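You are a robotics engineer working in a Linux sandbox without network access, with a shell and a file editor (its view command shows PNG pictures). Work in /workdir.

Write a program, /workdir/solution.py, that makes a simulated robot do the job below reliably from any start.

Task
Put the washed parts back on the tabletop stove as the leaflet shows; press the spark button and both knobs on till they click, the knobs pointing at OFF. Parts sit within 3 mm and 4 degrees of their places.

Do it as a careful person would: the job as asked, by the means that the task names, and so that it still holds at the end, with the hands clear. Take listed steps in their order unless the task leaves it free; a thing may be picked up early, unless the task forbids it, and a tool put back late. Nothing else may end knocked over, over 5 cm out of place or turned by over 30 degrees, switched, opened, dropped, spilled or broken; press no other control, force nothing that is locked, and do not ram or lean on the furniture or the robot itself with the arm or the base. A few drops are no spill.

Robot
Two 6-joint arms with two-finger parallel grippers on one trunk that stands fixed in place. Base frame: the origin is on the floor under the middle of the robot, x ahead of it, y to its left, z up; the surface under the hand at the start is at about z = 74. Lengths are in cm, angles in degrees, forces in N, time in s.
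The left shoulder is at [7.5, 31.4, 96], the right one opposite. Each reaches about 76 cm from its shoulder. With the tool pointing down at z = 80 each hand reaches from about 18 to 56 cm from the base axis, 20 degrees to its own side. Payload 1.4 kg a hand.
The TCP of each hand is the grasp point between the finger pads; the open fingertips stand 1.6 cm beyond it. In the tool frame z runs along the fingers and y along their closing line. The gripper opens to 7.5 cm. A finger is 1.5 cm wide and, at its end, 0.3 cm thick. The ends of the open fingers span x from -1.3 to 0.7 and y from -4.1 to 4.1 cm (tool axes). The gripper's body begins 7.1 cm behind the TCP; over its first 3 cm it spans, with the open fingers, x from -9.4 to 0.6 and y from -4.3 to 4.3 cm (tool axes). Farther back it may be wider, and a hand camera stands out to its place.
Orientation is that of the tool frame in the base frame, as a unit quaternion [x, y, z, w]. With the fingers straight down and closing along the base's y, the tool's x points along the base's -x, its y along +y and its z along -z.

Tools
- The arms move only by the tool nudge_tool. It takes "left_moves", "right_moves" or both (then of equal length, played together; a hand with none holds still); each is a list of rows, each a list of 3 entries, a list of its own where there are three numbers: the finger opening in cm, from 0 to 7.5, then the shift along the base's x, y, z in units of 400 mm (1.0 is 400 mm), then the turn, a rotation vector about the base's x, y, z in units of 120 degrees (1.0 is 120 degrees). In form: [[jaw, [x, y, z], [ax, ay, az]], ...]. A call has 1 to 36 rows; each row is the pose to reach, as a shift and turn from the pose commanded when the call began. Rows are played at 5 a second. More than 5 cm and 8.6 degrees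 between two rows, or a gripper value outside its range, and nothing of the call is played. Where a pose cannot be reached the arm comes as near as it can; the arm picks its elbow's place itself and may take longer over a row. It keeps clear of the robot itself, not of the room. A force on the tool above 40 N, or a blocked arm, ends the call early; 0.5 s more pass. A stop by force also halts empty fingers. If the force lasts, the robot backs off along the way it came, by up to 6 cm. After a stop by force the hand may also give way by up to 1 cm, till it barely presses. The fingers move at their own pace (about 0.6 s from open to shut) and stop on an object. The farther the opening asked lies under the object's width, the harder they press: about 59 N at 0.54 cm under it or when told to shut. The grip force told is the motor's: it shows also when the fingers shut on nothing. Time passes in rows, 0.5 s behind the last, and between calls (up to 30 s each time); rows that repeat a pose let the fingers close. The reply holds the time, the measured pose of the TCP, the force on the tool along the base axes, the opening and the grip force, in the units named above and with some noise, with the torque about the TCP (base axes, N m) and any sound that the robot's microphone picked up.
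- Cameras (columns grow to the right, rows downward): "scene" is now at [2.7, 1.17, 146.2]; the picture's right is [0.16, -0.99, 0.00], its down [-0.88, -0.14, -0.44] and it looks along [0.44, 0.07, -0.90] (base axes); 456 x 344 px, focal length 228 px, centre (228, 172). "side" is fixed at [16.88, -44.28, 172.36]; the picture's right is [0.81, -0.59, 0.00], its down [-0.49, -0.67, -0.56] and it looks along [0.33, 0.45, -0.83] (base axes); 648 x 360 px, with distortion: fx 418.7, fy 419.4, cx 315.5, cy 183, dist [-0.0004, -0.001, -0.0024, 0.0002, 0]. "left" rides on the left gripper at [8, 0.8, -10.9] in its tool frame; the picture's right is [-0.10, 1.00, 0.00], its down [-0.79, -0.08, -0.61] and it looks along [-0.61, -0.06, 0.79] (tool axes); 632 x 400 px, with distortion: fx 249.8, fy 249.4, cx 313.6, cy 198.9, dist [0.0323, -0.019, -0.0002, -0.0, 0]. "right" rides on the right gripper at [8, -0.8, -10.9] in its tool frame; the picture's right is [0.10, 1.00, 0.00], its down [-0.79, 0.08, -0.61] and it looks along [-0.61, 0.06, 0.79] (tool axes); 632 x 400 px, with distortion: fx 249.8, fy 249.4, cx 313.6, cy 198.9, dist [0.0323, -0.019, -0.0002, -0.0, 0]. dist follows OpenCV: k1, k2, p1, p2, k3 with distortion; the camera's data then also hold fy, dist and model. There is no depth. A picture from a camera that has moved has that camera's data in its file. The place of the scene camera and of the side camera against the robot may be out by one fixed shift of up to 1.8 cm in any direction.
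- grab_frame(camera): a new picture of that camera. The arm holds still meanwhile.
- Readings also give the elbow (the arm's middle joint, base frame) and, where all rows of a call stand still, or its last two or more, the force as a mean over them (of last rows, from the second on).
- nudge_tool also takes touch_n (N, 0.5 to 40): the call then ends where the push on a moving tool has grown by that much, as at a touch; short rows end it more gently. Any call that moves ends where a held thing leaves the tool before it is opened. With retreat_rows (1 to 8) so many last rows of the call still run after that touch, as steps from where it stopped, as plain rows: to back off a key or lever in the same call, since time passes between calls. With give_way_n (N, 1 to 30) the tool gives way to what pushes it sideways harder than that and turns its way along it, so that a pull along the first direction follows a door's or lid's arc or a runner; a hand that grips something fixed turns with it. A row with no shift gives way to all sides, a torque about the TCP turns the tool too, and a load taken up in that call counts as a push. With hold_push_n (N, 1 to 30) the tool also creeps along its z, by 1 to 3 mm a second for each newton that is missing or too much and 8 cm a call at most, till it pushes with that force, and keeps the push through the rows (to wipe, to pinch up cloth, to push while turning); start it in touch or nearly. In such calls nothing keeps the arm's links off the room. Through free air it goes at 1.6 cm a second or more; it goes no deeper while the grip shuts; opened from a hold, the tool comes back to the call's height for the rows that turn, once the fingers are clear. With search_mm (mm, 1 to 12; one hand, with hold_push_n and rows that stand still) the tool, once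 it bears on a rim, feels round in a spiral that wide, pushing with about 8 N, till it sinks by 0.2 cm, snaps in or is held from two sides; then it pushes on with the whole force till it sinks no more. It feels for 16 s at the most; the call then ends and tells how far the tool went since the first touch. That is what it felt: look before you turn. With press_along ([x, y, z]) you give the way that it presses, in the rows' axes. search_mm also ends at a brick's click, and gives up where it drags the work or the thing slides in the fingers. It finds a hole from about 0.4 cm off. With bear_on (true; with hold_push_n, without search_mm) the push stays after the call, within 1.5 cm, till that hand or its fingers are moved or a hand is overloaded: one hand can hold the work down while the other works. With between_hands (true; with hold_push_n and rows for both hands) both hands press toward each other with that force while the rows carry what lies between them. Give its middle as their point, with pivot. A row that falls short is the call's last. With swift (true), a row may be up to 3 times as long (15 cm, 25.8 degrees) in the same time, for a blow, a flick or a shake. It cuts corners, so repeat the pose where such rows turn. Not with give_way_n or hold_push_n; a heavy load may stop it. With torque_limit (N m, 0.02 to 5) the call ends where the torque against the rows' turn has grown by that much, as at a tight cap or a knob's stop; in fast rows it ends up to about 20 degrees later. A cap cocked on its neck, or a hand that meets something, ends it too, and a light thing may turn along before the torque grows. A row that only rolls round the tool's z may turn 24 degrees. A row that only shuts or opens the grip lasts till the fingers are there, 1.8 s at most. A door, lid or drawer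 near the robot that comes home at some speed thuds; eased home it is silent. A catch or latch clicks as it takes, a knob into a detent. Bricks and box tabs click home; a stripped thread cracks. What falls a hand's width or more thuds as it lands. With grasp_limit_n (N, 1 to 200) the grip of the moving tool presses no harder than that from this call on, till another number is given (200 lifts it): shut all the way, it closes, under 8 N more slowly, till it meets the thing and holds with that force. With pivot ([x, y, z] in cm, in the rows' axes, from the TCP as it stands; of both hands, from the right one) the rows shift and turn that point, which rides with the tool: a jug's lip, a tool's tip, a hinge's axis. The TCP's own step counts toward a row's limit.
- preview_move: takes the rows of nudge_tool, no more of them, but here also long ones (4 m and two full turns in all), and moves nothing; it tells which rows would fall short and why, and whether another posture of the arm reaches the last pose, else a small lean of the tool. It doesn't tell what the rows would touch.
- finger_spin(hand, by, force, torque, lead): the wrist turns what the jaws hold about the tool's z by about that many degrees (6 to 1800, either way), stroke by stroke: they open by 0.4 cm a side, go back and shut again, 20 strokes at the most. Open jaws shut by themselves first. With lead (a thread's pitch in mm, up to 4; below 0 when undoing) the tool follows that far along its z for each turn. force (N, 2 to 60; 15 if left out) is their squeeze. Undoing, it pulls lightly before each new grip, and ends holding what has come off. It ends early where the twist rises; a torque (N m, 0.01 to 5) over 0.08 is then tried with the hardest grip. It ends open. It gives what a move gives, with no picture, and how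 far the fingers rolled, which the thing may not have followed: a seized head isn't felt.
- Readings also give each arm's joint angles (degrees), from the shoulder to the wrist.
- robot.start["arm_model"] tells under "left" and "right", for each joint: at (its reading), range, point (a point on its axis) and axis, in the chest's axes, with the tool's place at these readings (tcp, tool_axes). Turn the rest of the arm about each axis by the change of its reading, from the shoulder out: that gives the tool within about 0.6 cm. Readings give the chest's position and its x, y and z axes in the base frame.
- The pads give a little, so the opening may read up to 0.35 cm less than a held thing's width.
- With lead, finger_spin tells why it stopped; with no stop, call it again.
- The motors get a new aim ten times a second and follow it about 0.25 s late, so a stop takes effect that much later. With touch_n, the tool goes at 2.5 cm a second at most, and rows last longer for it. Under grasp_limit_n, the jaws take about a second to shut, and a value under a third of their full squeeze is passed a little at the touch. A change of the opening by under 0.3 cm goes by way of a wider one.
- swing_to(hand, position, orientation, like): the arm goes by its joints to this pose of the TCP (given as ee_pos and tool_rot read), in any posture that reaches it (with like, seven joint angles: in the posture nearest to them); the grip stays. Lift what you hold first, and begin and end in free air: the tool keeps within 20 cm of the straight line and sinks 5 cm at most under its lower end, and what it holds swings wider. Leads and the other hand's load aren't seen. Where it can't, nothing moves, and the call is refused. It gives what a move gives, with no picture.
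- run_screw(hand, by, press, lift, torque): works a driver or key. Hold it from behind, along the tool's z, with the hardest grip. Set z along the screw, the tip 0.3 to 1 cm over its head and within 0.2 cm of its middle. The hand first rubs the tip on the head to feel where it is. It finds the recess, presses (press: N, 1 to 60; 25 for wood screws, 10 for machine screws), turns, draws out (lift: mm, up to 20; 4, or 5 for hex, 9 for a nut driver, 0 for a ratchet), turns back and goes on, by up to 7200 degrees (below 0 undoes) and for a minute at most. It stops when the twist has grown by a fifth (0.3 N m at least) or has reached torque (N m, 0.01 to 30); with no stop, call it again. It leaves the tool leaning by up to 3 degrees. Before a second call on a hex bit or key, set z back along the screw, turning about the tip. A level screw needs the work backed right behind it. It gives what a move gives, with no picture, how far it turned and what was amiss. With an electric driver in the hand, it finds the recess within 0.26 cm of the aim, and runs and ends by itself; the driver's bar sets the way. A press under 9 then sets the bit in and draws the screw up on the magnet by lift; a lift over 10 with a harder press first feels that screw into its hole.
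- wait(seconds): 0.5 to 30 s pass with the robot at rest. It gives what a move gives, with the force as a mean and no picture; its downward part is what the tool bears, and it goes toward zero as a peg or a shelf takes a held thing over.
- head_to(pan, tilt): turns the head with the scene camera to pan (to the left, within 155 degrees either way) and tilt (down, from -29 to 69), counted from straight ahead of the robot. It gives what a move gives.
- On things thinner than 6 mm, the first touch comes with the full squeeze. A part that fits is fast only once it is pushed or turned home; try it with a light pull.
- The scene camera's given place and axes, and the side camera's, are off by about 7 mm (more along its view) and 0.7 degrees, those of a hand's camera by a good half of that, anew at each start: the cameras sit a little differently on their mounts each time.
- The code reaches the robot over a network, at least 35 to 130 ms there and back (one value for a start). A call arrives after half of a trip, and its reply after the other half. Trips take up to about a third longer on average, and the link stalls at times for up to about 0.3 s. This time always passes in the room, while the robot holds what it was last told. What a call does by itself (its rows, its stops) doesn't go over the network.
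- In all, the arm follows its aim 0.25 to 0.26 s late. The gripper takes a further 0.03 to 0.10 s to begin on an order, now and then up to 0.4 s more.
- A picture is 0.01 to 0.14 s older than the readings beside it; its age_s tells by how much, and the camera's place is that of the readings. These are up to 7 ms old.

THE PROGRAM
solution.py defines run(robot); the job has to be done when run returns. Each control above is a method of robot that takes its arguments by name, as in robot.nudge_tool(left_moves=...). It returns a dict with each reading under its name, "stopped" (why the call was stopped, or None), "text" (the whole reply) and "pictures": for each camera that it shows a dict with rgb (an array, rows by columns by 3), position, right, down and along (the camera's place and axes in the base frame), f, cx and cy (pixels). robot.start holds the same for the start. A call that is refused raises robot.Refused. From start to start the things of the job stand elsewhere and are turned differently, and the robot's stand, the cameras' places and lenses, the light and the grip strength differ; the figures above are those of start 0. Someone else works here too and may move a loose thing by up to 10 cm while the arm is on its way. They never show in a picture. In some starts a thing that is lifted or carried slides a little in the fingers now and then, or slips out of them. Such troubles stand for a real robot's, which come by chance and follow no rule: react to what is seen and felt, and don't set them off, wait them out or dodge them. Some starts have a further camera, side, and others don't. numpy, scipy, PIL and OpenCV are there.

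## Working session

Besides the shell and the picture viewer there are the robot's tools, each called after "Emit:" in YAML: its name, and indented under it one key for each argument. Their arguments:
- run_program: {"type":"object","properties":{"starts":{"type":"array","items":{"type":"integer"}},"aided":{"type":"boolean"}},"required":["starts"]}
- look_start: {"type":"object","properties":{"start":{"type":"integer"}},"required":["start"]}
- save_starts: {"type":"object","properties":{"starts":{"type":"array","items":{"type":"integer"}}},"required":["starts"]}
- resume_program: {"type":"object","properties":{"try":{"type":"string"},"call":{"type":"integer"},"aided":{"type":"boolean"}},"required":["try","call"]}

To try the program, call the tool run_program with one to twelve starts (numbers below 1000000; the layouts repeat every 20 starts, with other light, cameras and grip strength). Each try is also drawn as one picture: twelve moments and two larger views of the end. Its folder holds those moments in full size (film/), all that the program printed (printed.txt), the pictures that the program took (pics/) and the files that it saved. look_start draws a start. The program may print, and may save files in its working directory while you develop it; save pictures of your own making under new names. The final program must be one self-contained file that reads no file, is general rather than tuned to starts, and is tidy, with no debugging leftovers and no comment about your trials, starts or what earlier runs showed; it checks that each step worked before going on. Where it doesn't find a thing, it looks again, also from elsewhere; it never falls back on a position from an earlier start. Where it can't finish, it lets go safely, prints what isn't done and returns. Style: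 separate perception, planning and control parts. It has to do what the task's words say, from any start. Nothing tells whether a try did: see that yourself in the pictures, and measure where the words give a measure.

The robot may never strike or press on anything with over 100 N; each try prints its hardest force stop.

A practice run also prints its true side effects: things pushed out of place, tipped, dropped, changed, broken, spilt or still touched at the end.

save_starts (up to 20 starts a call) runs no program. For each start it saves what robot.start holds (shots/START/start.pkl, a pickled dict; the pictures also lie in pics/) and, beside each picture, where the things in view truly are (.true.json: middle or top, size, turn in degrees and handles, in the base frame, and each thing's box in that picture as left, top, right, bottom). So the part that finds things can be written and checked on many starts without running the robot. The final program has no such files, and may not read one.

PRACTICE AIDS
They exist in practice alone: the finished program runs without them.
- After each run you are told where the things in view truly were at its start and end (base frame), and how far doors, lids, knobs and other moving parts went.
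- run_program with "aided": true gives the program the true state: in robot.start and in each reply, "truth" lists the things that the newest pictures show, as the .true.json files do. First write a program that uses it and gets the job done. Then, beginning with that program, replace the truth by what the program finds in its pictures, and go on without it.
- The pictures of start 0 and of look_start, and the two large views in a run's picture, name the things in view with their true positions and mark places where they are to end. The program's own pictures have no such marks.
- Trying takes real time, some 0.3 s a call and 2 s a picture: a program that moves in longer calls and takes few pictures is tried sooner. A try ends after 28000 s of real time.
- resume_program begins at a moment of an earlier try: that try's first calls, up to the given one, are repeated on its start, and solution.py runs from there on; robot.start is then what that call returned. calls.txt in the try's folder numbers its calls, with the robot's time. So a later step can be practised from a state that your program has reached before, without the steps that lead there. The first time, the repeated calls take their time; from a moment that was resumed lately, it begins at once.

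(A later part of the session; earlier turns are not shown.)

```bash
cd /workdir && cat src/d_arm.py src/e_vision.py
```

```text
# ======================================================================================
# Model of an arm: its kinematics, and how far the hand truly is from its readings
# ======================================================================================

HANDS = ('left', 'right')
SHOULDER = {'left': np.array([6.0, 30.0, 96.0]), 'right': np.array([6.0, -30.0, 96.0])}
UPPER_ARM, FOREARM, FOREARM_BEND = 26.4, np.hypot(6.0, 24.5), np.arctan2(6.0, 24.5)
WRIST = np.array([-4.4, 0.0, -16.63])    # in the tool's frame
JOINT_RANGE = np.array([[-148, 148], [-88, 118], [2, 175], [-88, 88], [2, 178], [-118, 118]])


class Posture:
    """The joints that put the tool at a pose, or at each pose of an array."""

    def __init__(self, hand, T):
        x, z = T[..., :3, 0], T[..., :3, 2]
        wrist = T[..., :3, :3] @ WRIST + T[..., :3, 3]
        away = wrist - SHOULDER[hand]
        out = unit(away * [1, 1, 0])
        across = np.cross(UP, out)
        link = unit(z - dot(z, across)[..., None] * across)
        bend_axis = np.cross(across, link) * -1
        shoulder, knuckle = SHOULDER[hand] + 2.0 * out, wrist - 7.4 * link
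        far, high = dot(knuckle - shoulder, out), (knuckle - shoulder)[..., 2]
        span = np.hypot(far, high)
        fold = np.arccos(np.clip((span ** 2 - UPPER_ARM ** 2 - FOREARM ** 2) / (2 * UPPER_ARM * FOREARM), -1, 1))
        lift = np.arctan2(far, high) - np.arctan2(FOREARM * np.sin(fold), UPPER_ARM + FOREARM * np.cos(fold))
        pitch = np.arctan2(dot(link, out), link[..., 2]) % (2 * np.pi)
        elbow = shoulder + UPPER_ARM * (np.sin(lift)[..., None] * out + np.cos(lift)[..., None] * UP)
        self.out = out
        self.joints = np.degrees(np.stack([
            np.arctan2(out[..., 1], out[..., 0]), lift, fold + FOREARM_BEND,
            pitch - lift - fold - FOREARM_BEND, np.arccos(-dot(z, across)),
            np.arctan2(dot(x, np.cross(bend_axis, z)), -dot(x, bend_axis))], -1))
        self.slack = UPPER_ARM + FOREARM - span
        self.leeway = np.minimum(self.joints - JOINT_RANGE[:, 0], JOINT_RANGE[:, 1] - self.joints).min(-1)
        self.hinges = [(SHOULDER[hand], UP), (shoulder, across), (elbow, across), (knuckle, across),
                       (wrist, bend_axis), (wrist, z)]

    def possible(self, leeway=1.5, slack=0.1):
        return (self.leeway > leeway) & (self.slack > slack)


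class ArmError:
    """A Kalman filter on what parts the true pose of a hand from its reading.

    Its state holds, six numbers each: the joints' zero errors, the place of the arm, the place
    of the tool on the wrist, the joints' play, their sag, and a rest that fades as the hand moves.
    """

    REST = spread(0.12, 0.06)

    def __init__(self, hand):
        self.hand = hand
        self.state = np.r_[np.zeros(6), 0, -0.01, 0, 0, 0, 0, 0, 0.003, 0, 0.04, 0, -0.2,
                           -0.085, -0.025, 0, 0, -0.05, -0.01, 0, 0, 0, 0.06, 0.05, 0.07, np.zeros(6)]
        self.covariance = np.diag(np.r_[
            1.0, 1.0, 1.0, 3.0, 3.0, 3.0, spread((0.3, 0.2, 1.2), (1.4, 1.4, 0.4)), spread(0.15, 0.07),
            [0.03] * 6, 0, 0.005, 0.005, 0.04, 0.04, 0.04, self.REST] ** 2)
        self.play = np.zeros(6)
        self.reading = None

    def follow(self, reading):
        """Take note of the hand's newest reading."""
        if self.reading is not None:
            before, now = (Posture(self.hand, T).joints for T in (self.reading, reading))
            self.play = np.clip(self.play + (now - before) / 0.15, -1, 1)
            step = displacement(reading, self.reading)
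            self.unsettle(np.linalg.norm(step[3:]) / 25 + np.linalg.norm(step[:3]))
        self.reading = reading

    def unsettle(self, amount):
        keep = np.r_[np.ones(30), np.full(6, np.exp(-amount))]
        self.state = self.state * keep
        self.covariance = self.covariance * np.outer(keep, keep)
        self.covariance[30:, 30:] += np.diag((1 - keep[30:] ** 2) * self.REST ** 2)

    def allow_for_flex(self):
        """The arm bears on something and may be bent by it."""
        self.covariance[30:, 30:] += np.diag(spread(0.8, 0.35) ** 2)

    def design(self, T):
        """How each number of the state displaces a hand that reads T."""
        tcp, hinges = T[..., :3, 3], Posture(self.hand, T).hinges
        weight_at = 0.6 * hinges[-1][0] + 0.4 * tcp
        joints, moments = np.zeros(T.shape[:-2] + (6, 6)), np.zeros(T.shape[:-2] + (1, 6))
        for i, (point, axis) in enumerate(hinges):
            joints[..., :3, i], joints[..., 3:, i] = np.radians(axis), np.radians(np.cross(axis, tcp - point))
            moments[..., 0, i] = dot(np.cross(UP, weight_at - point), axis)
        rest, tool = np.eye(6) + 0 * joints, 0 * joints
        base = rest.copy()
        base[..., 3:, :3] = np.cross((tcp - [40, 5, 80])[..., None, :], np.eye(3))
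        tool[..., :3, :3] = tool[..., 3:, 3:] = T[..., :3, :3]
        return np.concatenate([joints, base, tool, joints * self.play, joints * moments, rest], -1)

    def true_pose(self):
        return displaced(self.reading, self.design(self.reading) @ self.state)

    def uncertainty(self):
        design = self.design(self.reading)
        return design @ self.covariance @ design.T

    def reading_for(self, T):
        reading = T
        for _ in range(3):
            reading = displaced(T, -self.design(reading) @ self.state)
        return reading

    def learn(self, found, information):
        """Take in a fit of the true pose that had true_pose() and uncertainty() as its prior."""
        design, before = self.design(self.reading), self.uncertainty()
        gain = self.covariance @ design.T @ np.linalg.inv(before)
        after = np.linalg.inv(np.linalg.inv(before) + information)
        self.state = self.state + gain @ (displacement(found, self.reading) - design @ self.state)
        self.covariance = self.covariance - gain @ (before - after) @ gain.T


# ======================================================================================
# Perception: pictures, and fitting shapes to their edges
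# ======================================================================================

class View:
    """A picture with its lens, the camera's best known pose and what hides things in it."""

    def __init__(self, picture):
        self.picture, self.rgb = picture, picture['rgb']
        self.height, self.width = self.rgb.shape[:2]
        self.focal = np.array([picture['f'], picture.get('fy', picture['f'])])
        self.centre = np.array([picture['cx'], picture['cy']])
        self.distortion = np.array(picture.get('dist', np.zeros(5)), float)
        axes = np.c_[picture['right'], picture['down'], picture['along']]
        self.stated = pose(Rotation.from_matrix(axes).as_matrix(), picture['position'])
        self.camera = self.stated
        self.screens = []    # (shape, pose in the camera's frame): the gripper

    @cached_property
    def light(self):
        """The picture in linear light, in which blur leaves an edge in its place."""
        return (255 * np.linspace(0, 1, 256) ** 2.2).astype(np.float32)[self.rgb]

    def greenness(self):
        """The same view in grey, light where green outweighs red."""
        red, green, _ = cv2.split(cv2.GaussianBlur(self.rgb.astype(np.float32), (0, 0), 0.6))
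        grey = np.clip(120 + 500 * (green - red) / (green + red + 40), 90, 160).astype(np.uint8)
        view = View({**self.picture, 'rgb': np.dstack([grey] * 3)})
        view.camera, view.screens = self.camera, self.screens
        return view

    def pixels(self, points):
        """Pixels of points given in the camera's frame."""
        xy = points[..., :2] / np.maximum(points[..., 2:], 0.5)
        k1, k2, p1, p2, _ = self.distortion
        x, y = xy[..., 0], xy[..., 1]
        r2 = np.minimum(x * x + y * y, 2.6)
        gain = 1 + r2 * (k1 + k2 * r2)
        bent = np.stack([x * gain + 2 * p1 * x * y + p2 * (r2 + 2 * x * x),
                         y * gain + 2 * p2 * x * y + p1 * (r2 + 2 * y * y)], -1)
        return bent * self.focal + self.centre

    def project(self, points):
        return self.pixels(carry(inverse(self.camera), points))

    def inside(self, pixels, border=3):
        return ((pixels > border) & (pixels < [self.width - 1 - border, self.height - 1 - border])).all(-1)

    def sample(self, pixels):
        maps = pixels.astype(np.float32).reshape(len(pixels), -1, 2)
        values = cv2.remap(self.light, maps, None, cv2.INTER_CUBIC, borderMode=cv2.BORDER_REPLICATE)
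        return np.maximum(values, 0).reshape(pixels.shape[:-1] + (3,))

    def open_to(self, points, others=()):
        """Which points (camera frame) are in the picture and hidden by nothing."""
        free = self.inside(self.pixels(points)) & (points[:, 2] > 1)
        for shape, T in [*self.screens, *others]:
            if free.any():
                back = inverse(T)
                free[free] = ~shape.blocks(carry(back, points[free]), back[:3, 3])
        return free

    def colour(self, points, others=()):
        """The median colour at these points (base frame); not a number if most of them are hidden."""
        to_camera = inverse(self.camera)
        points = carry(to_camera, points)
        free = self.open_to(points, [(shape, to_camera @ T) for shape, T in others])
        if free.mean() < 0.4:
            return np.full(3, np.nan)
        return np.median((self.sample(self.pixels(points[free])) / 255) ** (1 / 2.2), axis=0) + 0.03

    def edges_of(self, shape, T, others=()):
        """Visible edges of a shape at pose T in the camera's frame."""
        edges = shape.facing(inverse(T)[:3, 3])
        return edges.only(self.open_to(carry(T, edges.points), others))

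    def trace(self, edges, T):
        """Pixels of edge points, outward normals there, and pixels of edge for each point."""
        points = carry(T, edges.points)
        pixels = self.pixels(points)
        along = (self.pixels(points + 0.01 * edges.tangent @ T[:3, :3].T) - pixels) / 0.01
        out = self.pixels(points + 0.01 * edges.outward @ T[:3, :3].T) - pixels
        normal = unit(along)[:, ::-1] * [1, -1]
        normal *= np.where((normal * out).sum(1) < 0, -1, 1)[:, None]
        return pixels, normal, np.linalg.norm(along, axis=1) * edges.length

    def contrast(self, pixels, normal, tone, offsets):
        """Edge strength at evenly spaced offsets along the normals: absolute and relative."""
        step = offsets[1] - offsets[0]
        half = max(1, round(0.7 / step))
        wide = np.r_[offsets[0] + step * np.arange(-half, 0), offsets,
                     offsets[-1] + step * np.arange(1, half + 1)]
        line = pixels[:, None] + wide[:, None] * normal[:, None]
        aside = 1.2 * (normal[:, ::-1] * [1, -1])[:, None]
        colour = (self.sample(line) + self.sample(line + aside) + self.sample(line - aside)) / 3
        change = (colour[:, 2 * half:] - colour[:, :-2 * half]) / (2 * half * step)
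        grey = change.mean(2)
        hue = change - grey[..., None]
        strength = np.sqrt(np.where(grey * tone[:, None] > 0, 0.25 * grey, grey) ** 2 + 2 * dot(hue, hue))
        return strength, strength / (2.2 * (colour[:, half:-half].mean(2) + 3.5))

    def match(self, pixels, normal, tone, reach):
        """Offset of the picture's edge from each point along its normal, and its clarity.

        A slope that goes on for 3 pixels on both sides is the border of a shadow and doesn't count.
        """
        step = 0.5 if reach < 5 else 1.0
        far, wide = round(3 / step), np.arange(-reach - 3, reach + 3 + step / 2, step)
        strength, relative = self.contrast(pixels, normal, tone, wide)
        offsets = wide[far:-far]
        far_before, before, here, after, far_after = (strength[:, far + i:len(wide) - far + i]
                                                      for i in (-far, -1, 0, 1, far))
        sharpness = np.clip((0.7 - np.minimum(far_before, far_after) / (here + 1e-6)) / 0.3, 0, 1)
        clarity = np.where((here >= before) & (here > after), sharpness * clearness(relative[:, far:-far]), 0)
        merit = clarity * here ** 0.3 * np.exp(-0.7 * (offsets / reach) ** 2)
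        at = np.arange(len(pixels)), merit.argmax(1)
        bend = np.minimum(before[at] - 2 * here[at] + after[at], -1e-6)
        fine = np.clip(0.5 * (before[at] - after[at]) / bend, -0.5, 0.5)
        return offsets[at[1]] + step * fine, clarity[at]

    @cached_property
    def edge_map(self):
        """For each pixel: its edge as a doubled angle, scaled by clearness, and the grey slope."""
        smooth = cv2.GaussianBlur(self.rgb.astype(np.float32), (0, 0), 1.2)
        gx, gy = (cv2.Sobel(smooth, -1, *order) / 8 for order in ((1, 0), (0, 1)))
        grey_x, grey_y = gx.mean(2), gy.mean(2)
        gx, gy = (np.dstack([grey, 1.4 * (g - grey[..., None])]) for g, grey in ((gx, grey_x), (gy, grey_y)))
        doubled = np.dstack([dot(gx, gx) - dot(gy, gy), 2 * dot(gx, gy)])
        relative = np.linalg.norm(doubled, axis=2) ** 0.5 / (smooth.mean(2) + 30)
        return np.dstack([unit(doubled) * clearness(1.3 * relative)[..., None], grey_x, grey_y]).astype(np.float32)

    def agreement(self, pixels, normal, tone):
        """From 0 to 1: how well the picture bears out edges at these pixels (trials x points)."""
        found = cv2.remap(self.edge_map, pixels.astype(np.float32), None, cv2.INTER_NEAREST)
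        nx, ny = normal.T.astype(np.float32)
        aligned = np.maximum(found[..., 0] * (nx * nx - ny * ny) + found[..., 1] * (2 * nx * ny), 0)
        return np.where((found[..., 2] * nx + found[..., 3] * ny) * tone > 0, 0.2 * aligned, aligned)

    def find_mark(self, T, mark, others=()):
        """The middle of a printed mark (x, y, half sizes) on the plane z = 0 of frame T."""
        x, y, half_x, half_y = mark
        xs, ys = np.meshgrid(x + np.linspace(-half_x, half_x, 24), y + np.linspace(-half_y, half_y, 56),
                             indexing='ij')
        grid = carry(T, np.stack([xs, ys, np.zeros_like(xs)], -1))
        if not self.open_to(grid[[0, 12, -1]][:, [0, 14, 28, 42, -1]].reshape(-1, 3), others).all():
            return None
        patch = self.sample(self.pixels(grid))[..., 1]
        paper = np.linspace(patch[:2].mean(0), patch[-2:].mean(0), 24)
        ink = np.clip(1 - patch / (paper + 1), 0, 1)
        if ink.max() < 0.22 or ink[:, [0, -1]].max() > 0.35 * ink.max():
            return None
        ink = np.clip(ink - 0.1 * ink.max(), 0, None)
        return self.pixels((grid * ink[..., None]).sum((0, 1)) / ink.sum())


def clearness(relative):
    """From 0 for grain to 1 for a plain edge."""
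    return relative ** 2 / (relative ** 2 + 0.03 ** 2)


@dataclass
class Fit:
    pose: np.ndarray          # of the shape, in the base frame
    covariance: np.ndarray    # of that pose, as for displaced()
    information: np.ndarray   # what the picture alone tells about it
    support: float            # share of the visible edges that the picture bears out
    seen: float               # pixels of visible edge


def fit_pose(view, bodies, guess, sigma, reaches=(6, 4, 2.5, 2, 2), others=(), start=None):
    """Fit rigidly joined bodies [(shape, pose in the joint frame)] to the picture.

    `guess` is the expected pose of the joint frame, `sigma` its spread (or covariance), and
    `others` are further (shape, pose) in the base frame that may stand in the way.
    """
    prior = np.linalg.inv(sigma) if np.ndim(sigma) == 2 else np.diag(np.asarray(sigma) ** -2.0)
    to_camera = inverse(view.camera)
    screens = [(shape, to_camera @ T) for shape, T in others]
    T = guess if start is None else start
    information, support, seen = np.zeros((6, 6)), 0.0, 0.0
    for reach in reaches:
        rows = measure_edges(view, bodies, to_camera @ T, screens, reach)
        if rows is None:
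            return Fit(T, np.linalg.inv(prior), np.zeros((6, 6)), 0.0, 0.0)
        points, normal, target, weight, clarity = rows
        for _ in range(3):
            world = carry(T, points)
            pixels = view.project(world)
            miss = ((target - pixels) * normal).sum(1)
            slope = np.stack([((view.project(world + 0.01 * axis) - pixels) * normal).sum(1) / 0.01
                              for axis in np.eye(3)], 1)
            J = np.c_[np.cross(world - T[:3, 3], slope), slope]
            inlier = 1 / (1 + (miss / max(0.6, 0.35 * reach)) ** 2) ** 2
            w = weight * clarity * inlier / 0.5 ** 2
            information = J.T @ (J * w[:, None])
            T = displaced(T, np.linalg.solve(information + prior,
                                             J.T @ (w * miss) - prior @ displacement(T, guess)))
        seen = 8 * weight.sum()
        support = (weight * clarity / (1 + (miss / 1.2) ** 4)).sum() / weight.sum()
    return Fit(T, np.linalg.inv(information + prior), information, float(support), float(seen))


def measure_edges(view, bodies, T, screens, reach):
    """Where the picture shows the bodies' edges and marks; T and screens in the camera's frame."""
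    placed = [(shape, T @ local) for shape, local in bodies]
    rows = []
    for i, (shape, local) in enumerate(bodies):
        others = placed[:i] + placed[i + 1:] + screens
        edges = view.edges_of(shape, placed[i][1], others)
        if len(edges.points):
            pixels, normal, extent = view.trace(edges, placed[i][1])
            offset, clarity = view.match(pixels, normal, edges.tone, reach)
            rows.append((carry(local, edges.points), normal, pixels + offset[:, None] * normal,
                         edges.weight * np.minimum(extent / 8, 1), clarity))
        for mark in shape.marks if reach < 5 else ():
            found = view.find_mark(placed[i][1], mark, others)
            if found is not None:
                rows.append((carry(local, [[*mark[:2], 0]] * 2), np.eye(2), np.array([found] * 2),
                             np.full(2, 3.0), np.ones(2)))
    return [np.concatenate(column) for column in zip(*rows)] if rows else None


def outline_of(view, bodies, T, others, count):
    """Some visible edge points of bodies at T: in their joint frame, with normals and tones."""
    to_camera = inverse(view.camera)
    placed = [(shape, to_camera @ T @ local) for shape, local in bodies]
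    screens = [(shape, to_camera @ where) for shape, where in others]
    rows = []
    for i, (shape, local) in enumerate(bodies):
        edges = view.edges_of(shape, placed[i][1], placed[:i] + placed[i + 1:] + screens)
        _, normal, extent = view.trace(edges, placed[i][1])
        rows.append((carry(local, edges.points), normal, edges.tone, edges.weight * extent))
    points, normal, tone, weight = (np.concatenate(column) for column in zip(*rows))
    if weight.sum() < 12:
        return None
    chosen = np.searchsorted(np.cumsum(weight), (np.arange(count) + 0.5) / count * weight.sum())
    return points[chosen], normal[chosen], tone[chosen]


def search_pose(view, bodies, guess, sigma, others=(), tries=3):
    """Like fit_pose(), for a guess that may be out by many pixels."""
    covariance = sigma if np.ndim(sigma) == 2 else np.diag(np.asarray(sigma) ** 2)
    outline = outline_of(view, bodies, guess, others, 120)
    if outline is None:
        return fit_pose(view, bodies, guess, covariance, others=others)
    points, normal, tone = outline
    random = np.random.default_rng(0)
    root, to_camera = np.linalg.cholesky(covariance), inverse(view.camera)

    def rate(draws):
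        steps = draws @ root.T
        turns = to_camera[:3, :3] @ Rotation.from_rotvec(steps[:, :3]).as_matrix() @ guess[:3, :3]
        seen = points @ turns.transpose(0, 2, 1) + carry(to_camera, guess[:3, 3] + steps[:, 3:])[:, None]
        pixels = view.pixels(seen.astype(np.float32))
        return view.agreement(pixels, normal, tone).mean(1) - 0.004 * dot(draws, draws), pixels

    draws = 1.3 * random.normal(size=(3000, 6))
    for width in (0.4, 0.15):
        best = draws[np.argsort(-rate(draws)[0])[:30]]
        draws = np.vstack([best, np.repeat(best, 40, 0) + width * random.normal(size=(1200, 6))])
    merit, pixels = rate(draws)
    fits = []
    while len(fits) < tries and merit.max() > 0 and not any(fit.support > 0.85 for fit in fits):
        i = merit.argmax()
        merit[np.linalg.norm(pixels - pixels[i], axis=2).mean(1) < 3] = 0
        fits.append(fit_pose(view, bodies, guess, covariance, (6, 4, 2.5, 2, 2), others,
                             displaced(guess, root @ draws[i])))
    fits.append(fit_pose(view, bodies, guess, covariance, others=others))
    return max(fits, key=lambda fit: fit.support * min(fit.seen / 30, 1))
```

```bash
cd /workdir && cat src/f1_scene.py src/f2_search.py
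```

```text
# ======================================================================================
# Perception: where the things and the hands are
# ======================================================================================

class Mishap(Exception):
    """A step did not go as planned."""


class Slip(Mishap):
    """The held part has left the fingers."""


class Doubt(Mishap):
    """A part may not be what it was taken for."""

    def __init__(self, part, message):
        super().__init__(message)
        self.part = part


class StoveLost(Mishap):
    """A picture does not show the stove where it should."""


@dataclass(eq=False)
class Part:
    kind: Kind
    pose: np.ndarray
    covariance: np.ndarray
    merit: float = 1.0     # of the sighting that told what it is
    checked: bool = False  # by a closer look
    place: Place = None    # once it is seen to sit there


class Scene:
    """The things on the table, as far as they have been seen."""

    def __init__(self):
        self.stove, self.leaflets, self.boards, self.parts = None, [], [], []
        self.approached = None    # the place to which a part is on its way

    def landmarks(self, but=None):
        return [(STOVE, self.stove)] + [(p.kind.shape, p.pose) for p in self.parts if p.place and p is not but]

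    def things(self, but=None):
        return [(STOVE, self.stove)] + [(p.kind.shape, p.pose) for p in self.parts if p is not but]

    def fixtures(self):
        return [(STOVE, self.stove)] + [(LEAFLET, T) for T in self.leaflets] + [(BOARD, T) for T in self.boards]

    def obstacles(self, but=None):
        return self.fixtures() + self.things(but)[1:]

    def goal(self, place):
        return self.stove @ place.local

    def open_places(self):
        return [place for place in PLACES if not any(p.place is place for p in self.parts)]

    def covered(self, place):
        """Whether a later part sits over this place."""
        return any(gap_between(later.local, place.local) < 1 and later not in self.open_places()
                   for later in PLACES[PLACES.index(place) + 1:])

    def move_stove(self, motion):
        self.stove = motion @ self.stove
        for part in self.parts:
            if part.place:
                part.pose = motion @ part.pose

    def loose(self, kind):
        return [p for p in self.parts if p.kind is kind and not p.place]

    def missing(self):
        return [kind for kind in KINDS
                if sum(p.kind is kind for p in self.parts) < sum(place.kind is kind for place in PLACES)]

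    def admit(self, new):
        """Take in a sighted part, unless better sightings leave no room for it."""
        def clash(part):
            small, large = sorted([part.kind.radius, new.kind.radius])
            return gap_between(part.pose, new.pose) < large < 2.7 * small

        rivals = [p for p in self.parts if clash(p)]
        if new.kind not in self.missing() and not any(p.kind is new.kind for p in rivals):
            rivals.append(min(self.parts, key=lambda p: (p.kind is not new.kind, bool(p.place), p.merit)))
        if all(p.merit < new.merit and not p.place for p in rivals):
            self.parts = [p for p in self.parts if p not in rivals] + [new]

    def resting(self, kind, point):
        """The pose and its covariance of a part that stands on what lies under this point."""
        def outside(T, half):
            return (np.abs(carry(inverse(T), point)[:2]) - half).max()

        off_board = min([outside(T, BOARD_HALF) for T in self.boards], default=0.0)
        if outside(self.stove, STOVE_HALF) < 0:
            height, lean, rise = STOVE_TOP, 8.0, 0.6
        elif -0.7 < off_board < kind.radius + 0.7:
            height, lean, rise = (TABLE + BOARD_TOP) / 2, min(20 / kind.radius, 9.0), 0.3
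        else:
            height, lean, rise = BOARD_TOP if off_board < 0 else TABLE, 1.0, 0.2
        return upright(*point[:2], height), kind.doubt(lean, (0.4, 0.4, rise))

    def track(self, part, view, doubt, upset, fresh):
        """Update a part from a picture; False if it isn't there.

        `doubt` is added to the part's covariance, or the greater `upset` if that fits the picture far better.
        A part that was seen just before (`fresh`) is less readily taken to be upset or gone.
        """
        bodies, others = [(part.kind.shape, pose())], self.things(part)
        lead, least = (0.3, 0.45) if fresh else (0.12, 0.53)
        fit = search_pose(view, bodies, part.pose, part.covariance + doubt, others)
        if fit.support + lead < 0.97:
            wide = search_pose(view, bodies, part.pose, part.covariance + upset, others)
            fit = wide if wide.support > fit.support + lead else fit
        if fit.support < least or fit.seen < 20:
            return False
        spin = 0 if part.kind.period else yaw_of(inverse(part.pose) @ fit.pose)
        part.pose, part.covariance = fit.pose @ upright(0, 0, 0, -spin), fit.covariance
        return True


class Hand:
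    """What is known of one hand: where it is, how its camera sits and what it holds."""

    def __init__(self, name, reply, picture):
        self.name, self.error = name, ArmError(name)
        self.note(reply)
        self.lens = View(picture)
        self.stated_mount = inverse(self.error.reading) @ self.lens.stated
        self.mount, self.mount_doubt = self.stated_mount, np.diag(spread(0.4, 0.4) ** 2)
        self.aim, self.jaw = self.error.reading, FULL_OPENING    # where the last order would bring it on average
        self.part, self.hold = None, None    # the part in its fingers, and its pose in the tool's frame
        self.sees_stove = False              # in its newest picture

    @property
    def tool(self):
        return self.error.true_pose()

    def note(self, reply):
        rotation = Rotation.from_quat(reply[f'{self.name}_tool_rot']).as_matrix()
        self.error.follow(pose(rotation, reply[f'{self.name}_ee_pos']))
        self.width = reply[f'{self.name}_grip_width']

    def calibrate(self, picture):
        """Find how the camera sits from where it shows the empty fingers."""
        view = View(picture)
        view.camera = self.mount
        fit = search_pose(view, [(finger_outline(self.name, self.width), pose())], pose(), self.mount_doubt)
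        if fit.support > 0.6:
            self.mount = inverse(fit.pose) @ self.mount
            self.mount_doubt = fit.covariance + np.diag(spread(0.05, 0.02) ** 2)
        return fit.support > 0.6

    def view(self, picture):
        view = View(picture)
        self.error.follow(view.stated @ inverse(self.stated_mount))
        view.camera = self.tool @ self.mount
        view.screens = [(gripper_shape(self.name, self.width), inverse(self.mount))]
        return view

    def window(self, points):
        """Which points (camera frame) are well inside the picture and clear of the open gripper."""
        rays = grid(np.arange(-80, 81), np.arange(-80, 81), [50.0])
        free = self.lens.inside(self.lens.pixels(rays))
        free &= ~gripper_shape(self.name, FULL_OPENING).blocks(carry(self.mount, rays), self.mount[:3, 3])
        free = cv2.erode(free.reshape(161, 161).astype(np.uint8), np.ones((7, 7)))
        cells = np.clip(50 * points[..., :2] / np.maximum(points[..., 2:], 1e-3) + 80.5, 0, 160).astype(int)
        return free[cells[..., 0], cells[..., 1]]

    def locate(self, view, scene):
        """Correct the hand's pose by what the picture shows of the stove; False if it doesn't show it."""
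        tool, held = self.tool, [(self.part.kind.shape, self.tool @ self.hold)] if self.part else []
        frame = pose(position=tool[:3, 3])
        bodies = [(shape, inverse(frame) @ T) for shape, T in scene.landmarks(self.part)]
        fit = search_pose(view, bodies, frame, self.error.uncertainty(), held)
        if fit.support < 0.6 and fit.seen > 300:
            self.error.allow_for_flex()
            fit = search_pose(view, bodies, frame, self.error.uncertainty(), held)
        if fit.support < 0.6 or fit.seen < 100:
            return False
        self.error.learn(frame @ inverse(fit.pose) @ tool, fit.information)
        view.camera = self.tool @ self.mount
        return True

    def looseness(self, turn_deg, shift_cm):
        """The covariance of the held part's pose if it turns and slides this much between the pads."""
        axes = self.tool[:3, :3]
        effect = np.kron(np.eye(2), axes)
        effect[3:, :3] = np.cross(axes.T, axes @ self.hold[:3, 3]).T
        return effect @ np.diag(spread(turn_deg, shift_cm) ** 2) @ effect.T

    def measure_hold(self, view, scene, turn_deg, shift_cm):
        """Update the held part's pose from a picture; False if it isn't seen in the fingers."""
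        part, carried = self.part, self.tool @ self.hold
        axes = np.kron(np.eye(2), carried[:3, :3] @ part.pose[:3, :3].T)
        part.pose, part.covariance = carried, axes @ part.covariance @ axes.T
        found = scene.track(part, view, self.looseness(turn_deg, shift_cm), self.looseness(7, 0.6))
        self.hold = inverse(self.tool) @ part.pose
        return found


# ======================================================================================
# Perception: finding things whose place is not known
# ======================================================================================

def scan(view, shape, T, offsets, others=(), count=48):
    """How well the picture bears out the shape at T when it is shifted by each of the offsets."""
    outline = outline_of(view, [(shape, pose())], T, others, count)
    if outline is None:
        return np.zeros(len(offsets))
    points, normal, tone = outline
    to_camera = inverse(view.camera)
    seen = carry(to_camera @ T, points) + (offsets @ to_camera[:3, :3].T)[:, None]
    return view.agreement(view.pixels(seen.astype(np.float32)), normal, tone).mean(1)


def find_large(view, shape, guess, half, sigma, others=()):
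    """Fit a large thing that stands within `half` (x, y) of the guess, turned by up to 24 degrees."""
    offsets = grid(*(steps(-h, h, 1.0) for h in half), [0.0])
    trials = [pose(turn(2, yaw) @ guess[:3, :3], guess[:3, 3]) for yaw in range(-24, 25, 3)]
    scores = np.array([scan(view, shape, T, offsets, others, 100) for T in trials])
    i, j = np.unravel_index(scores.argmax(), scores.shape)
    return search_pose(view, [(shape, pose())], shifted(trials[i], offsets[j]), sigma, others)


def find_stove(view):
    """The stove's pose from the head's picture, whose camera is corrected to see it level."""
    fit = find_large(view, STOVE, upright(45, 5, STOVE_TOP), (22, 35), spread((0.7, 0.7, 2), 1.2))
    if fit.support < 0.6:
        return None
    stove = upright(*fit.pose[:2, 3], STOVE_TOP, yaw_of(fit.pose))
    view.camera = stove @ inverse(fit.pose) @ view.camera
    return stove


def find_boards(view, stove):
    """The draining boards on either side of the stove."""
    green, sigma = view.greenness(), spread((0.3, 0.3, 2), (1, 1, 0.2))
    fits = [find_large(green, BOARD, stove @ upright(0, side * 35, BOARD_TOP - STOVE_TOP), (10, 10), sigma,
                       [(STOVE, stove)]) for side in (1, -1)]
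    return [upright(*fit.pose[:2, 3], BOARD_TOP, yaw_of(fit.pose)) for fit in fits if fit.support > 0.45]


def find_leaflets(view, stove):
    """The leaflet, which leans back on its stand behind the stove."""
    guess = stove @ upright(27, 0, TABLE - STOVE_TOP) @ pose(turn(1, -58)) @ upright(15, 0, 0)
    fit = find_large(view, LEAFLET, guess, (10, 14), spread((0.5, 2, 2), (1, 1, 0.5)), [(STOVE, stove)])
    return [fit.pose] if fit.support > 0.6 else []


class Coverage:
    """Tiles on the table and on the stove's top, and how much each of them needs a look."""

    TILE = STOVE_HALF / [2, 3]

    def __init__(self, stove):
        local = grid(np.arange(-3, 5) + 0.5, np.arange(-10, 10) + 0.5) * self.TILE
        on_stove = (np.abs(local) < STOVE_HALF).all(1)
        self.tiles = carry(stove, np.c_[local, np.where(on_stove, 0, (TABLE + BOARD_TOP) / 2 - STOVE_TOP)])
        beside = (np.abs(local[:, 1]) > 10) & (np.abs(local[:, 1]) < 52) & (local[:, 0] < 27)
        self.need = np.where(beside & ~on_stove, 1.0, 0.2)
        self.cameras = []    # of the looks so far

    def expect(self, points, radius):
        """Something may have come to lie within the radius of one of these points."""
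        distance = np.linalg.norm(self.tiles[:, None, :2] - np.reshape(points, (-1, 3))[:, :2], axis=2).min(1)
        self.need = np.maximum(self.need, 0.1 + 2 / (1 + (distance / radius) ** 4))
        self.cameras = []

    def note(self, camera, quality):
        self.need *= 1 - 0.85 * quality
        self.cameras.append(camera)


def has_colour(view, kind, T, others):
    paint = kind.paint
    face = view.colour(carry(T, circle(*paint.face)), others)
    if not all(low <= ratio <= high for ratio, (low, high) in zip(face[1:] / face[:-1], paint.colour)):
        return False
    return not face.mean() > paint.shade * view.colour(carry(T, circle(kind.radius + 1.2, 0)), others).mean()


def has_spot(view, kind, T, others):
    paint = kind.paint
    if paint.contrast is None:
        return True
    spot, face = (view.colour(carry(T, points), others).mean() for points in ([paint.spot], circle(*paint.face)))
    return paint.contrast[0] < spot / face < paint.contrast[1]


def candidates(view, kind, tiles):
    """The points on these tiles where the picture suggests the outline of a part of this kind."""
    offsets = grid(*(steps(-side / 2, side / 2, 0.4) for side in Coverage.TILE), [0.0])
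    scores = np.concatenate([scan(view, kind.foot or kind.shape, pose(position=tile), offsets) for tile in tiles])
    points = (tiles[:, None] + offsets).reshape(-1, 3)
    for _ in range(15):
        best = scores.argmax()
        if scores[best] < 0.45:
            break
        yield points[best]
        scores[np.linalg.norm(points - points[best], axis=1) < kind.radius] = 0


def guesses(view, scene, kind, tiles):
    """Poses, with their covariances, at which a part of this kind may stand."""
    eye = view.camera[:3, 3]
    for point in candidates(view, kind, tiles):
        guess, covariance = scene.resting(kind, point)
        guess[:3, 3] = eye + (point - eye) * (guess[2, 3] - eye[2]) / (point[2] - eye[2])
        yield guess, covariance
    if scene.approached and scene.approached.kind is kind and kind in scene.missing():
        guess, covariance = raised(scene.goal(scene.approached), 0.4), kind.doubt(10, (1.0, 1.0, 0.5))
        yield search_pose(view, [(kind.shape, pose())], guess, covariance, scene.landmarks()).pose, covariance


def fit_parts(view, kind, guess, covariance, others):
    """The parts of this kind, however turned, that the picture may show near the guess."""
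    if not has_colour(view, kind, guess, others):
        return
    if kind.period:
        offsets, covariance[2, 2] = grid(*[steps(-0.5, 0.5, 0.17)] * 2, [0.0]), np.radians(9) ** 2
        trials = [guess @ upright(0, 0, 0, yaw) for yaw in np.arange(0, kind.period, 6 if kind.radius > 4 else 10)]
        guess = max(trials, key=lambda T: scan(view, kind.shape, T, offsets, count=100).max())
    elif not has_spot(view, kind, guess, others):
        return
    for yaw in range(0, kind.period or 1, 180):
        fit = search_pose(view, [(kind.shape, pose())], guess @ upright(0, 0, 0, yaw), covariance, others, tries=1)
        if fit.support > 0.64 and fit.seen > 25 and all(test(view, kind, fit.pose, others)
                                                        for test in (has_colour, has_spot)):
            edges = kind.shape.facing(carry(inverse(fit.pose), view.camera[:3, 3]))
            shown = view.open_to(carry(inverse(view.camera) @ fit.pose, edges.points),
                                 [(shape, inverse(view.camera) @ T) for shape, T in others]).mean()
            if shown > 0.55:
                yield Part(kind, fit.pose, fit.covariance, fit.support * shown * (fit.seen / kind.radius) ** 0.1)


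def has_gone(view, part, others):
    """Whether the picture plainly shows the spot where a loose part was, but not the part."""
    to_camera = inverse(view.camera)
    around = carry(to_camera @ part.pose, circle(part.kind.radius + 0.5, 0.5))
    if (np.linalg.norm(around, axis=1).max() > 40
            or not view.open_to(around, [(shape, to_camera @ T) for shape, T in others]).all()):
        return False
    offsets = grid(*[steps(-1.0, 1.0, 0.2)] * 2, [0.0])
    scores = scan(view, part.kind.foot or part.kind.shape, part.pose, offsets, others)
    return scores.max() < 0.4 or not has_colour(view, part.kind, shifted(part.pose, offsets[scores.argmax()]), others)


def find_parts(view, scene, kinds, tiles):
    """Add to the scene the parts of these kinds that the picture shows on the tiles."""
    others = scene.landmarks() + [(LEAFLET, T) for T in scene.leaflets]
    for kind in kinds:
        for guess, covariance in guesses(view, scene, kind, tiles):
            for part in fit_parts(view, kind, guess, covariance, others):
                scene.admit(part)
```

```bash
cd /workdir && cat src/g_planning.py src/h_control.py
```

```text
# ======================================================================================
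# Planning: grips, viewpoints and routes
# ======================================================================================

HOVER = 5.5          # a hand comes straight down from this height over its work
RELAY_COST = 3.5     # of setting a part down on the way to take it anew


class Relief:
    """The height of whatever stands around, on a grid."""

    CELL, CORNER, CELLS = 0.2, np.array([-10.0, -95.0]), np.array([600, 950])
    TRUNK = grid(steps(-10, 10.5, 0.4), steps(-38, 38, 0.4), [103.0])

    def __init__(self, bodies):
        self.height = np.full(self.CELLS, TABLE, np.float32)
        for points in [self.TRUNK] + [carry(T, shape.cloud) for shape, T in bodies]:
            np.maximum.at(self.height, self.cells(points), points[:, 2].astype(np.float32))
        self.widened = {}

    def cells(self, points):
        return tuple(np.clip(((points[..., i] - self.CORNER[i]) / self.CELL).astype(np.int32), 0, self.CELLS[i] - 1)
                     for i in (0, 1))

    def under(self, points, margin):
        """The greatest height within the margin around each point."""
        if margin not in self.widened:
            size = 2 * round(margin / self.CELL) + 1
            disc = cv2.getStructuringElement(cv2.MORPH_ELLIPSE, (size, size))
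            self.widened[margin] = cv2.dilate(self.height, disc)
        return self.widened[margin][self.cells(points)]

    def shortfall(self, tools, cloud, margin):
        """How far each tool pose must rise to keep the points of the cloud clear."""
        points, room = cloud
        tools, points = tools.astype(np.float32), points.astype(np.float32)
        placed = points @ tools[..., :3, :3].swapaxes(-1, -2) + tools[..., None, :3, 3]
        return (self.under(placed, margin) + room - placed[..., 2]).max(-1)


def strain(hand, tools):
    """How awkward each pose is for the arm; infinite where it is out of reach."""
    posture = Posture(hand.name, hand.error.reading_for(tools))
    cost = (0.4 * (posture.joints[..., 5] / 90) ** 2 + (np.maximum(12 - posture.leeway, 0) / 10) ** 2
            + (np.maximum(1.2 - posture.slack, 0) / 1.0) ** 2)
    return np.where(posture.possible(2.5, 0.2), cost, np.inf)


def stance_cost(hand, relief, tools, opening, easy_lean):
    """The cost of working at each pose with the fingers open, coming straight down to it."""
    cost = strain(hand, tools) + (np.degrees(np.arccos(np.clip(-tools[..., 2, 2], -1, 1))) / easy_lean) ** 2
    left = np.isfinite(cost)
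    if left.any():
        cloud = gripper_cloud(hand.name, opening)
        cost[left] += (0.3 * strain(hand, raised(tools[left], HOVER))
                       + np.where(relief.shortfall(tools[left], cloud, 0.4) > 0, np.inf, 0)
                       + 0.5 * np.clip(relief.shortfall(tools[left], cloud, 1.2), 0, 1))
    return cost


def stances(hand, relief, kind, T, easy_lean, near=None):
    """For each grip on a part at T: its least cost, and the part's frame turned to suit it."""
    grips, _, shallowness = kind.grips
    frames = T @ kind.turns
    tools = frames @ grips[:, None]
    cost = stance_cost(hand, relief, tools, kind.opening, easy_lean) + 2.0 * shallowness[:, None]
    if near is not None:
        cost += np.linalg.norm(tools[..., :3, :3] - near[:3, :3], axis=(-2, -1))
    return cost.min(1), frames[cost.argmin(1)]


@dataclass
class Move:
    """One carry of a part: `turn @ grip` is the tool in the part's frame, `goal @ grip` in the room."""
    cost: float
    hand: Hand
    part: Part
    turn: np.ndarray
    grip: np.ndarray
    goal: np.ndarray
    place: Place = None    # None if the part is only set down at the goal

    @property
    def pick(self):
        return self.part.pose @ self.turn @ self.grip


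def best_move(hands, part, picks, drops):
    """The cheapest carry, from each hand's stances at both of its ends."""
    moves = []
    for hand, (pick_cost, frames), (drop_cost, goals) in zip(hands, picks, drops):
        i = (pick_cost + drop_cost).argmin()
        moves.append(Move(pick_cost[i] + drop_cost[i], hand, part, inverse(part.pose) @ frames[i],
                          part.kind.grips[0][i], goals[i]))
    return min(moves, key=lambda move: move.cost)


def free_spots(scene, part):
    """Level places on the stove's front and on the boards where the part can be set down."""
    radius = part.kind.radius
    spots = list(carry(scene.stove, grid([-7.5], [-14.5, -4.75, 4.75, 14.5], [0]))) if radius < 3 else []
    for board in scene.boards:
        points = carry(board, grid(*(steps(-half, half, 4.0) for half in BOARD_HALF - radius - 0.5), [0]))
        spots += list(points[(np.abs(carry(inverse(scene.stove), points)[:, :2]) > STOVE_HALF + radius + 2).any(1)])
    return [spot for spot in spots if all(np.hypot(*(spot - p.pose[:3, 3])[:2]) > radius + p.kind.radius + 1.2
                                          for p in scene.parts if p is not part)]


def plan_move(scene, hands, part, place):
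    """The next carry on the part's way to its place: straight there, or to where it is taken anew."""
    kind, goal = part.kind, scene.goal(place)
    relief = Relief(scene.obstacles(part))
    picks = [stances(hand, relief, kind, part.pose, 35) for hand in hands]
    drops = [stances(hand, relief, kind, goal, 22) for hand in hands]
    best = best_move(hands, part, picks, drops)
    best.place = place
    least = RELAY_COST + sum(min(cost.min() for cost, _ in end) for end in (picks, drops))
    if best.cost <= least or not np.isfinite(least):
        return best
    spots = sorted(free_spots(scene, part), key=lambda spot: np.linalg.norm(spot - part.pose[:3, 3])
                   + 1.5 * np.linalg.norm(spot - goal[:3, 3]))
    for tried, spot in enumerate(spots):
        if best.cost < least + 0.15 * tried:
            break
        for yaw in np.arange(0, kind.period or 1, 30):
            relays = [stances(hand, relief, kind, upright(*spot, yaw), 50) for hand in hands]
            move = best_move(hands, part, picks, relays)
            move.cost += RELAY_COST + best_move(hands, part, relays, drops).cost
            best = min(best, move, key=lambda m: m.cost)
    return best


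def adjust_move(scene, move):
    """The same carry, planned anew for where the part and the hand are now."""
    hand, part = move.hand, move.part
    relief = Relief(scene.obstacles(part))
    picks = stances(hand, relief, part.kind, part.pose, 35, near=hand.tool)
    adjusted = best_move([hand], part, [picks], [stances(hand, relief, part.kind, move.goal, 22 if move.place else 50)])
    adjusted.place = move.place
    return adjusted


def drop_frame(scene, hand, goal):
    """The goal's frame, turned to suit the way in which the hand holds its part."""
    kind = hand.part.kind
    relief = Relief(scene.obstacles(hand.part))
    for lift in (0.0, 0.15, 0.3, 0.5):
        frames = raised(goal, lift) @ kind.turns
        cost = stance_cost(hand, relief, frames @ inverse(hand.hold), kind.opening, 50)
        if np.isfinite(cost.min()):
            return frames[cost.argmin()]
    return None


def spare_goal(scene, hand):
    """The nearest free place where the hand can set its part down."""
    for spot in sorted(free_spots(scene, hand.part), key=lambda spot: np.linalg.norm(spot - hand.tool[:3, 3]))[:20]:
        for yaw in np.arange(0, hand.part.kind.period or 1, 30):
            goal = upright(*spot, yaw_of(hand.tool @ hand.hold) + yaw)
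            if drop_frame(scene, hand, goal) is not None:
                return goal
    raise Mishap(f'there is no room to set the {hand.part.kind.name} down')


def misfit(part, goal):
    """How far a part is from a goal: to the side, upward, and by its greatest angle."""
    local = inverse(goal) @ part.pose
    yaw = abs(wrap(yaw_of(local), part.kind.period)) if part.kind.period else 0.0
    return np.hypot(*local[:2, 3]), local[2, 3], max(lean_of(local), yaw)


def viewpoint(scene, hand, target, distance, avoid=()):
    """The cost and the pose of a clear look at a point, from other sides than the cameras in `avoid`."""
    relief, cloud = Relief(scene.obstacles()), gripper_cloud(hand.name, FULL_OPENING)
    rotations = np.array([pointing(yaw, tilt) for yaw in range(0, 360, 15) for tilt in range(-15, 46, 5)])
    sight = rotations @ turn(1, -18)[:, 2]
    ranges = distance * np.array([1.0, 1.2, 1.5])[:, None]
    cameras = target - ranges[..., None] * sight
    tools = pose(rotations, cameras - rotations @ hand.mount[:3, 3])
    ray = target - sight[:, None] * np.arange(4.0, 16.0)[:, None]
    cost = (strain(hand, tools) + 3 * (1 + sight[:, 2]) + 3 * (ranges / distance - 1)
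            + 3 * (relief.under(ray, 0.4) > ray[..., 2]).any(1)
            + 0.15 * np.linalg.norm(rotations - hand.tool[:3, :3], axis=(1, 2))
            + np.where(relief.shortfall(tools, cloud, 1.6) > -1.5, np.inf, 0))
    for camera in avoid:
        cost += 3 * np.exp(-np.linalg.norm(cameras - camera[:3, 3], axis=-1) / (0.4 * distance))
    best = np.unravel_index(cost.argmin(), cost.shape)
    return cost[best], tools[best]


def sight_quality(hand, relief, cameras, points):
    """From 0 to 1: how well the hand's camera at each pose shows each point of a level surface."""
    ray = points - cameras[:, None, :3, 3]
    distance = np.linalg.norm(ray, axis=-1)
    quality = np.minimum(34 / distance, 1) ** 2 * np.clip((-ray[..., 2] / distance - 0.45) / 0.3, 0, 1)
    back = (points + 0.8 * UP)[:, None] - (ray / distance[..., None])[:, :, None] * np.c_[[2.0, 4.5, 7.0, 12.0]]
    return quality * hand.window(ray @ cameras[:, :3, :3]) * (relief.under(back, 0.4) < back[..., 2]).all(-1)


def survey_pose(scene, hand, coverage):
    """The pose from which the hand sees most of what needs a look, and the worth of that look."""
    relief, side = Relief(scene.fixtures()), 1 if hand.name == 'left' else -1
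    spots = grid(steps(22, 62, 8), scene.stove[1, 3] + side * steps(0, 48, 8), [88.0, 95.0])
    rotations = np.array([pointing(yaw, tilt) for yaw in range(-90, 91, 30) for tilt in (-15, 0, 15, 30)])
    tools = pose(rotations[:, None], spots).reshape(-1, 4, 4)
    tools = tools[strain(hand, tools) < 1]
    cameras = tools @ hand.mount
    worth = sight_quality(hand, relief, cameras, coverage.tiles) @ coverage.need
    for camera in coverage.cameras:
        worth *= 1 - 0.8 * np.exp(-np.linalg.norm(cameras[:, :3, 3] - camera[:3, 3], axis=1) / 8)
    worth /= 1 + 0.1 * np.linalg.norm(tools[:, :3, :3] - hand.tool[:3, :3], axis=(1, 2))
    relief, cloud = Relief(scene.obstacles()), gripper_cloud(hand.name, FULL_OPENING)
    for i in np.argsort(-worth):
        if relief.shortfall(tools[i], cloud, 1.6) < -2:
            return worth[i], tools[i]
    return 0.0, None


def between(start, end, shares):
    """Poses on the straight way from one pose to another."""
    return displaced(start, np.outer(shares, displacement(end, start)))


def stride(start, end):
    """The length of a step between poses, a turn of 3 degrees counting as 1 cm."""
    step = displacement(end, start)
    return max(np.linalg.norm(step[3:]), np.degrees(np.linalg.norm(step[:3])) / 3)


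def sweep(hand, start, end, pull, lean):
    """Poses from start to end, drawn towards the shoulder and leaning outward on the way."""
    def heading(T):
        out = Posture(hand.name, T).out
        bearing = np.degrees(np.arctan2(out[1], out[0]))
        return bearing + wrap(np.degrees(np.arctan2(-T[0, 1], T[1, 1])) - bearing)

    first, last = heading(start), heading(end)
    shares = steps(0, 1, 1 / (stride(start, end) + abs(last - first) / 3 + 2 * abs(pull) + lean / 2 + 1))
    unturned = [pose(turn(2, -yaw) @ T[:3, :3], T[:3, 3]) for yaw, T in ((first, start), (last, end))]
    tools = displaced(between(*unturned, shares), np.outer(np.radians(first + shares * (last - first)), np.eye(6)[2]))
    out, bulge = Posture(hand.name, tools).out, np.minimum(4 * np.minimum(shares, 1 - shares), 1)[:, None]
    return displaced(tools, bulge * np.c_[np.radians(lean) * np.cross(out, UP), -pull * out])


def route(scene, hand, end):
    """Stretches of poses that take the hand and its load to `end`: up, across and down."""
    start, relief = hand.tool, Relief(scene.obstacles(hand.part))
    points, room = gripper_cloud(hand.name, round(hand.width * 2 + 0.5) / 2)
    if hand.part:
        load = carry(hand.hold, hand.part.kind.shape.cloud[::3])
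        points, room = np.vstack([points, load]), np.r_[room, np.full(len(load), 0.1)]
    for pull, lean in sorted(grid([0, 3, 6, 10, 15, -5, -10], [0, 10, 20]).tolist(), key=lambda d: abs(d[0]) + d[1] / 2):
        tools = sweep(hand, start, end, pull, lean)
        z = tools[:, 2, 3] + np.maximum(relief.shortfall(tools, (points, room + 1.2), 1.6), 0)
        z = np.minimum(np.maximum.accumulate(z), np.maximum.accumulate(z[::-1])[::-1])
        tools[:, 2, 3] = (z - 1.2 * np.abs(np.subtract.outer(*[np.arange(len(z))] * 2))).max(1)
        legs = [between(start, tools[0], steps(0, 1, 0.2)), tools, between(tools[-1], end, steps(0, 1, 0.2))]
        way = np.concatenate(legs)
        way = way[np.linalg.norm(way - start, axis=(1, 2)) > 2]
        if not len(way) or Posture(hand.name, hand.error.reading_for(way)).possible(0.5, 0.05).all():
            return legs
    raise Mishap(f'the {hand.name} arm has no free way')


# ======================================================================================
# Control: moving the arms
# ======================================================================================

PARKED = {'left': pose(pointing(0), (25, 48, 99)), 'right': pose(pointing(0), (25, -48, 99))}


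class Driver:
    """Moves the hands to true poses and keeps what is known of them up to date."""

    ROWS = 20    # in one call

    def __init__(self, robot, scene):
        self.robot, self.scene = robot, scene
        self.hands = [Hand(name, robot.start, self.picture(name)) for name in HANDS]
        self.active = self.hands[0]
        self.trail = []     # where the tool has been since it last showed its load
        self.sounds = []

    def picture(self, camera):
        return self.robot.grab_frame(camera=camera)['pictures'][camera]

    def play(self, hand, readings, **guards):
        """Run through poses as the arm reads them; tells whether it came to their end."""
        for first in range(0, len(readings), self.ROWS):
            batch = readings[first:first + self.ROWS]
            moves = [displacement(T, hand.aim) for T in batch]
            rows = [[hand.jaw, (move[3:] / 40).tolist(), (np.degrees(move[:3]) / 120).tolist()] for move in moves]
            try:
                reply = self.robot.nudge_tool(**{f'{hand.name}_moves': rows}, **guards)
            except self.robot.Refused as refusal:
                raise Mishap(f'a move was refused: {refusal}') from None
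            for each in self.hands:
                each.note(reply)
            self.sounds.append(str(reply.get('heard')))
            led = reply['stopped'] or 'hold_push_n' in guards
            hand.aim = between(batch[-1], hand.error.reading, [1.0 if led else 0.35])[0]
            reached = np.argmin([stride(T, hand.error.reading) for T in batch])
            self.trail = self.trail[-4:] + [T[:3, 3] for T in batch[:reached + 1]]
            if hand.part and (hand.width < 0.25 * hand.part.kind.width or 'left the tool' in str(reply['stopped'])):
                raise Slip(f'the {hand.part.kind.name} has slipped from the fingers')
            if reply['stopped']:
                return False
        return True

    def glide(self, hand, end, pace=2.0, **guards):
        """Go straight to a pose, `pace` cm a row."""
        start, end = hand.aim, hand.error.reading_for(end)
        return self.play(hand, between(start, end, steps(0, 1, pace / (stride(start, end) + 1e-3))[1:]), **guards)

    def settle(self, hand, end):
        """Go to a nearby pose, and go on correcting till the arm has truly come there."""
        for _ in range(4):
            if stride(hand.tool, end) < 0.12 or not self.glide(hand, end):
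                break

    def travel(self, hand, end):
        """Go to a pose by a free way, with the other hand out of it."""
        if hand is not self.active:
            self.park(self.active)
            self.active = hand
        rows = []
        for leg in route(self.scene, hand, end):
            way = np.r_[0, np.cumsum([stride(a, b) for a, b in zip(leg, leg[1:])])]
            if way[-1] > 0.2:
                at = np.interp(steps(0, way[-1], 2.4)[1:], way, np.arange(len(leg)) * (1 - 1e-9))
                rows += rows[-1:] + [between(leg[int(i)], leg[int(i) + 1], [i % 1])[0] for i in at]
        self.play(hand, hand.error.reading_for(np.array(rows or [end])))
        if stride(hand.tool, end) > 1.5:
            raise Mishap(f'the {hand.name} hand did not get through')

    def park(self, hand):
        if stride(hand.tool, PARKED[hand.name]) > 5:
            self.travel(hand, PARKED[hand.name])

    def set_jaws(self, hand, opening):
        hand.jaw = opening
        self.play(hand, [hand.aim] * 3)

    def press(self, hand, force, **search):
        self.play(hand, [hand.aim] * 6, hold_push_n=force, press_along=[0, 0, -1], **search)

    def rise(self, hand, height):
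        """Go straight up, as far as the arm can."""
        ends = raised(hand.tool, steps(height, 0, 0.5))
        for end in ends[Posture(hand.name, hand.error.reading_for(ends)).possible(0.5, 0.05)][:1]:
            self.glide(hand, end, 1.3)

    def clicked(self):
        return any(word in sound for sound in self.sounds for word in ('snap', 'click'))

    def look(self, hand, calibrate=False):
        """A picture from the hand, which also corrects what is known of its pose."""
        picture = self.picture(hand.name)
        if calibrate:
            hand.calibrate(picture)
        view = hand.view(picture)
        hand.sees_stove = hand.locate(view, self.scene)
        return view

    def overlook(self, pan, tilt):
        """A picture from the head."""
        self.robot.head_to(pan=pan, tilt=tilt)
        return View(self.picture('scene'))
```

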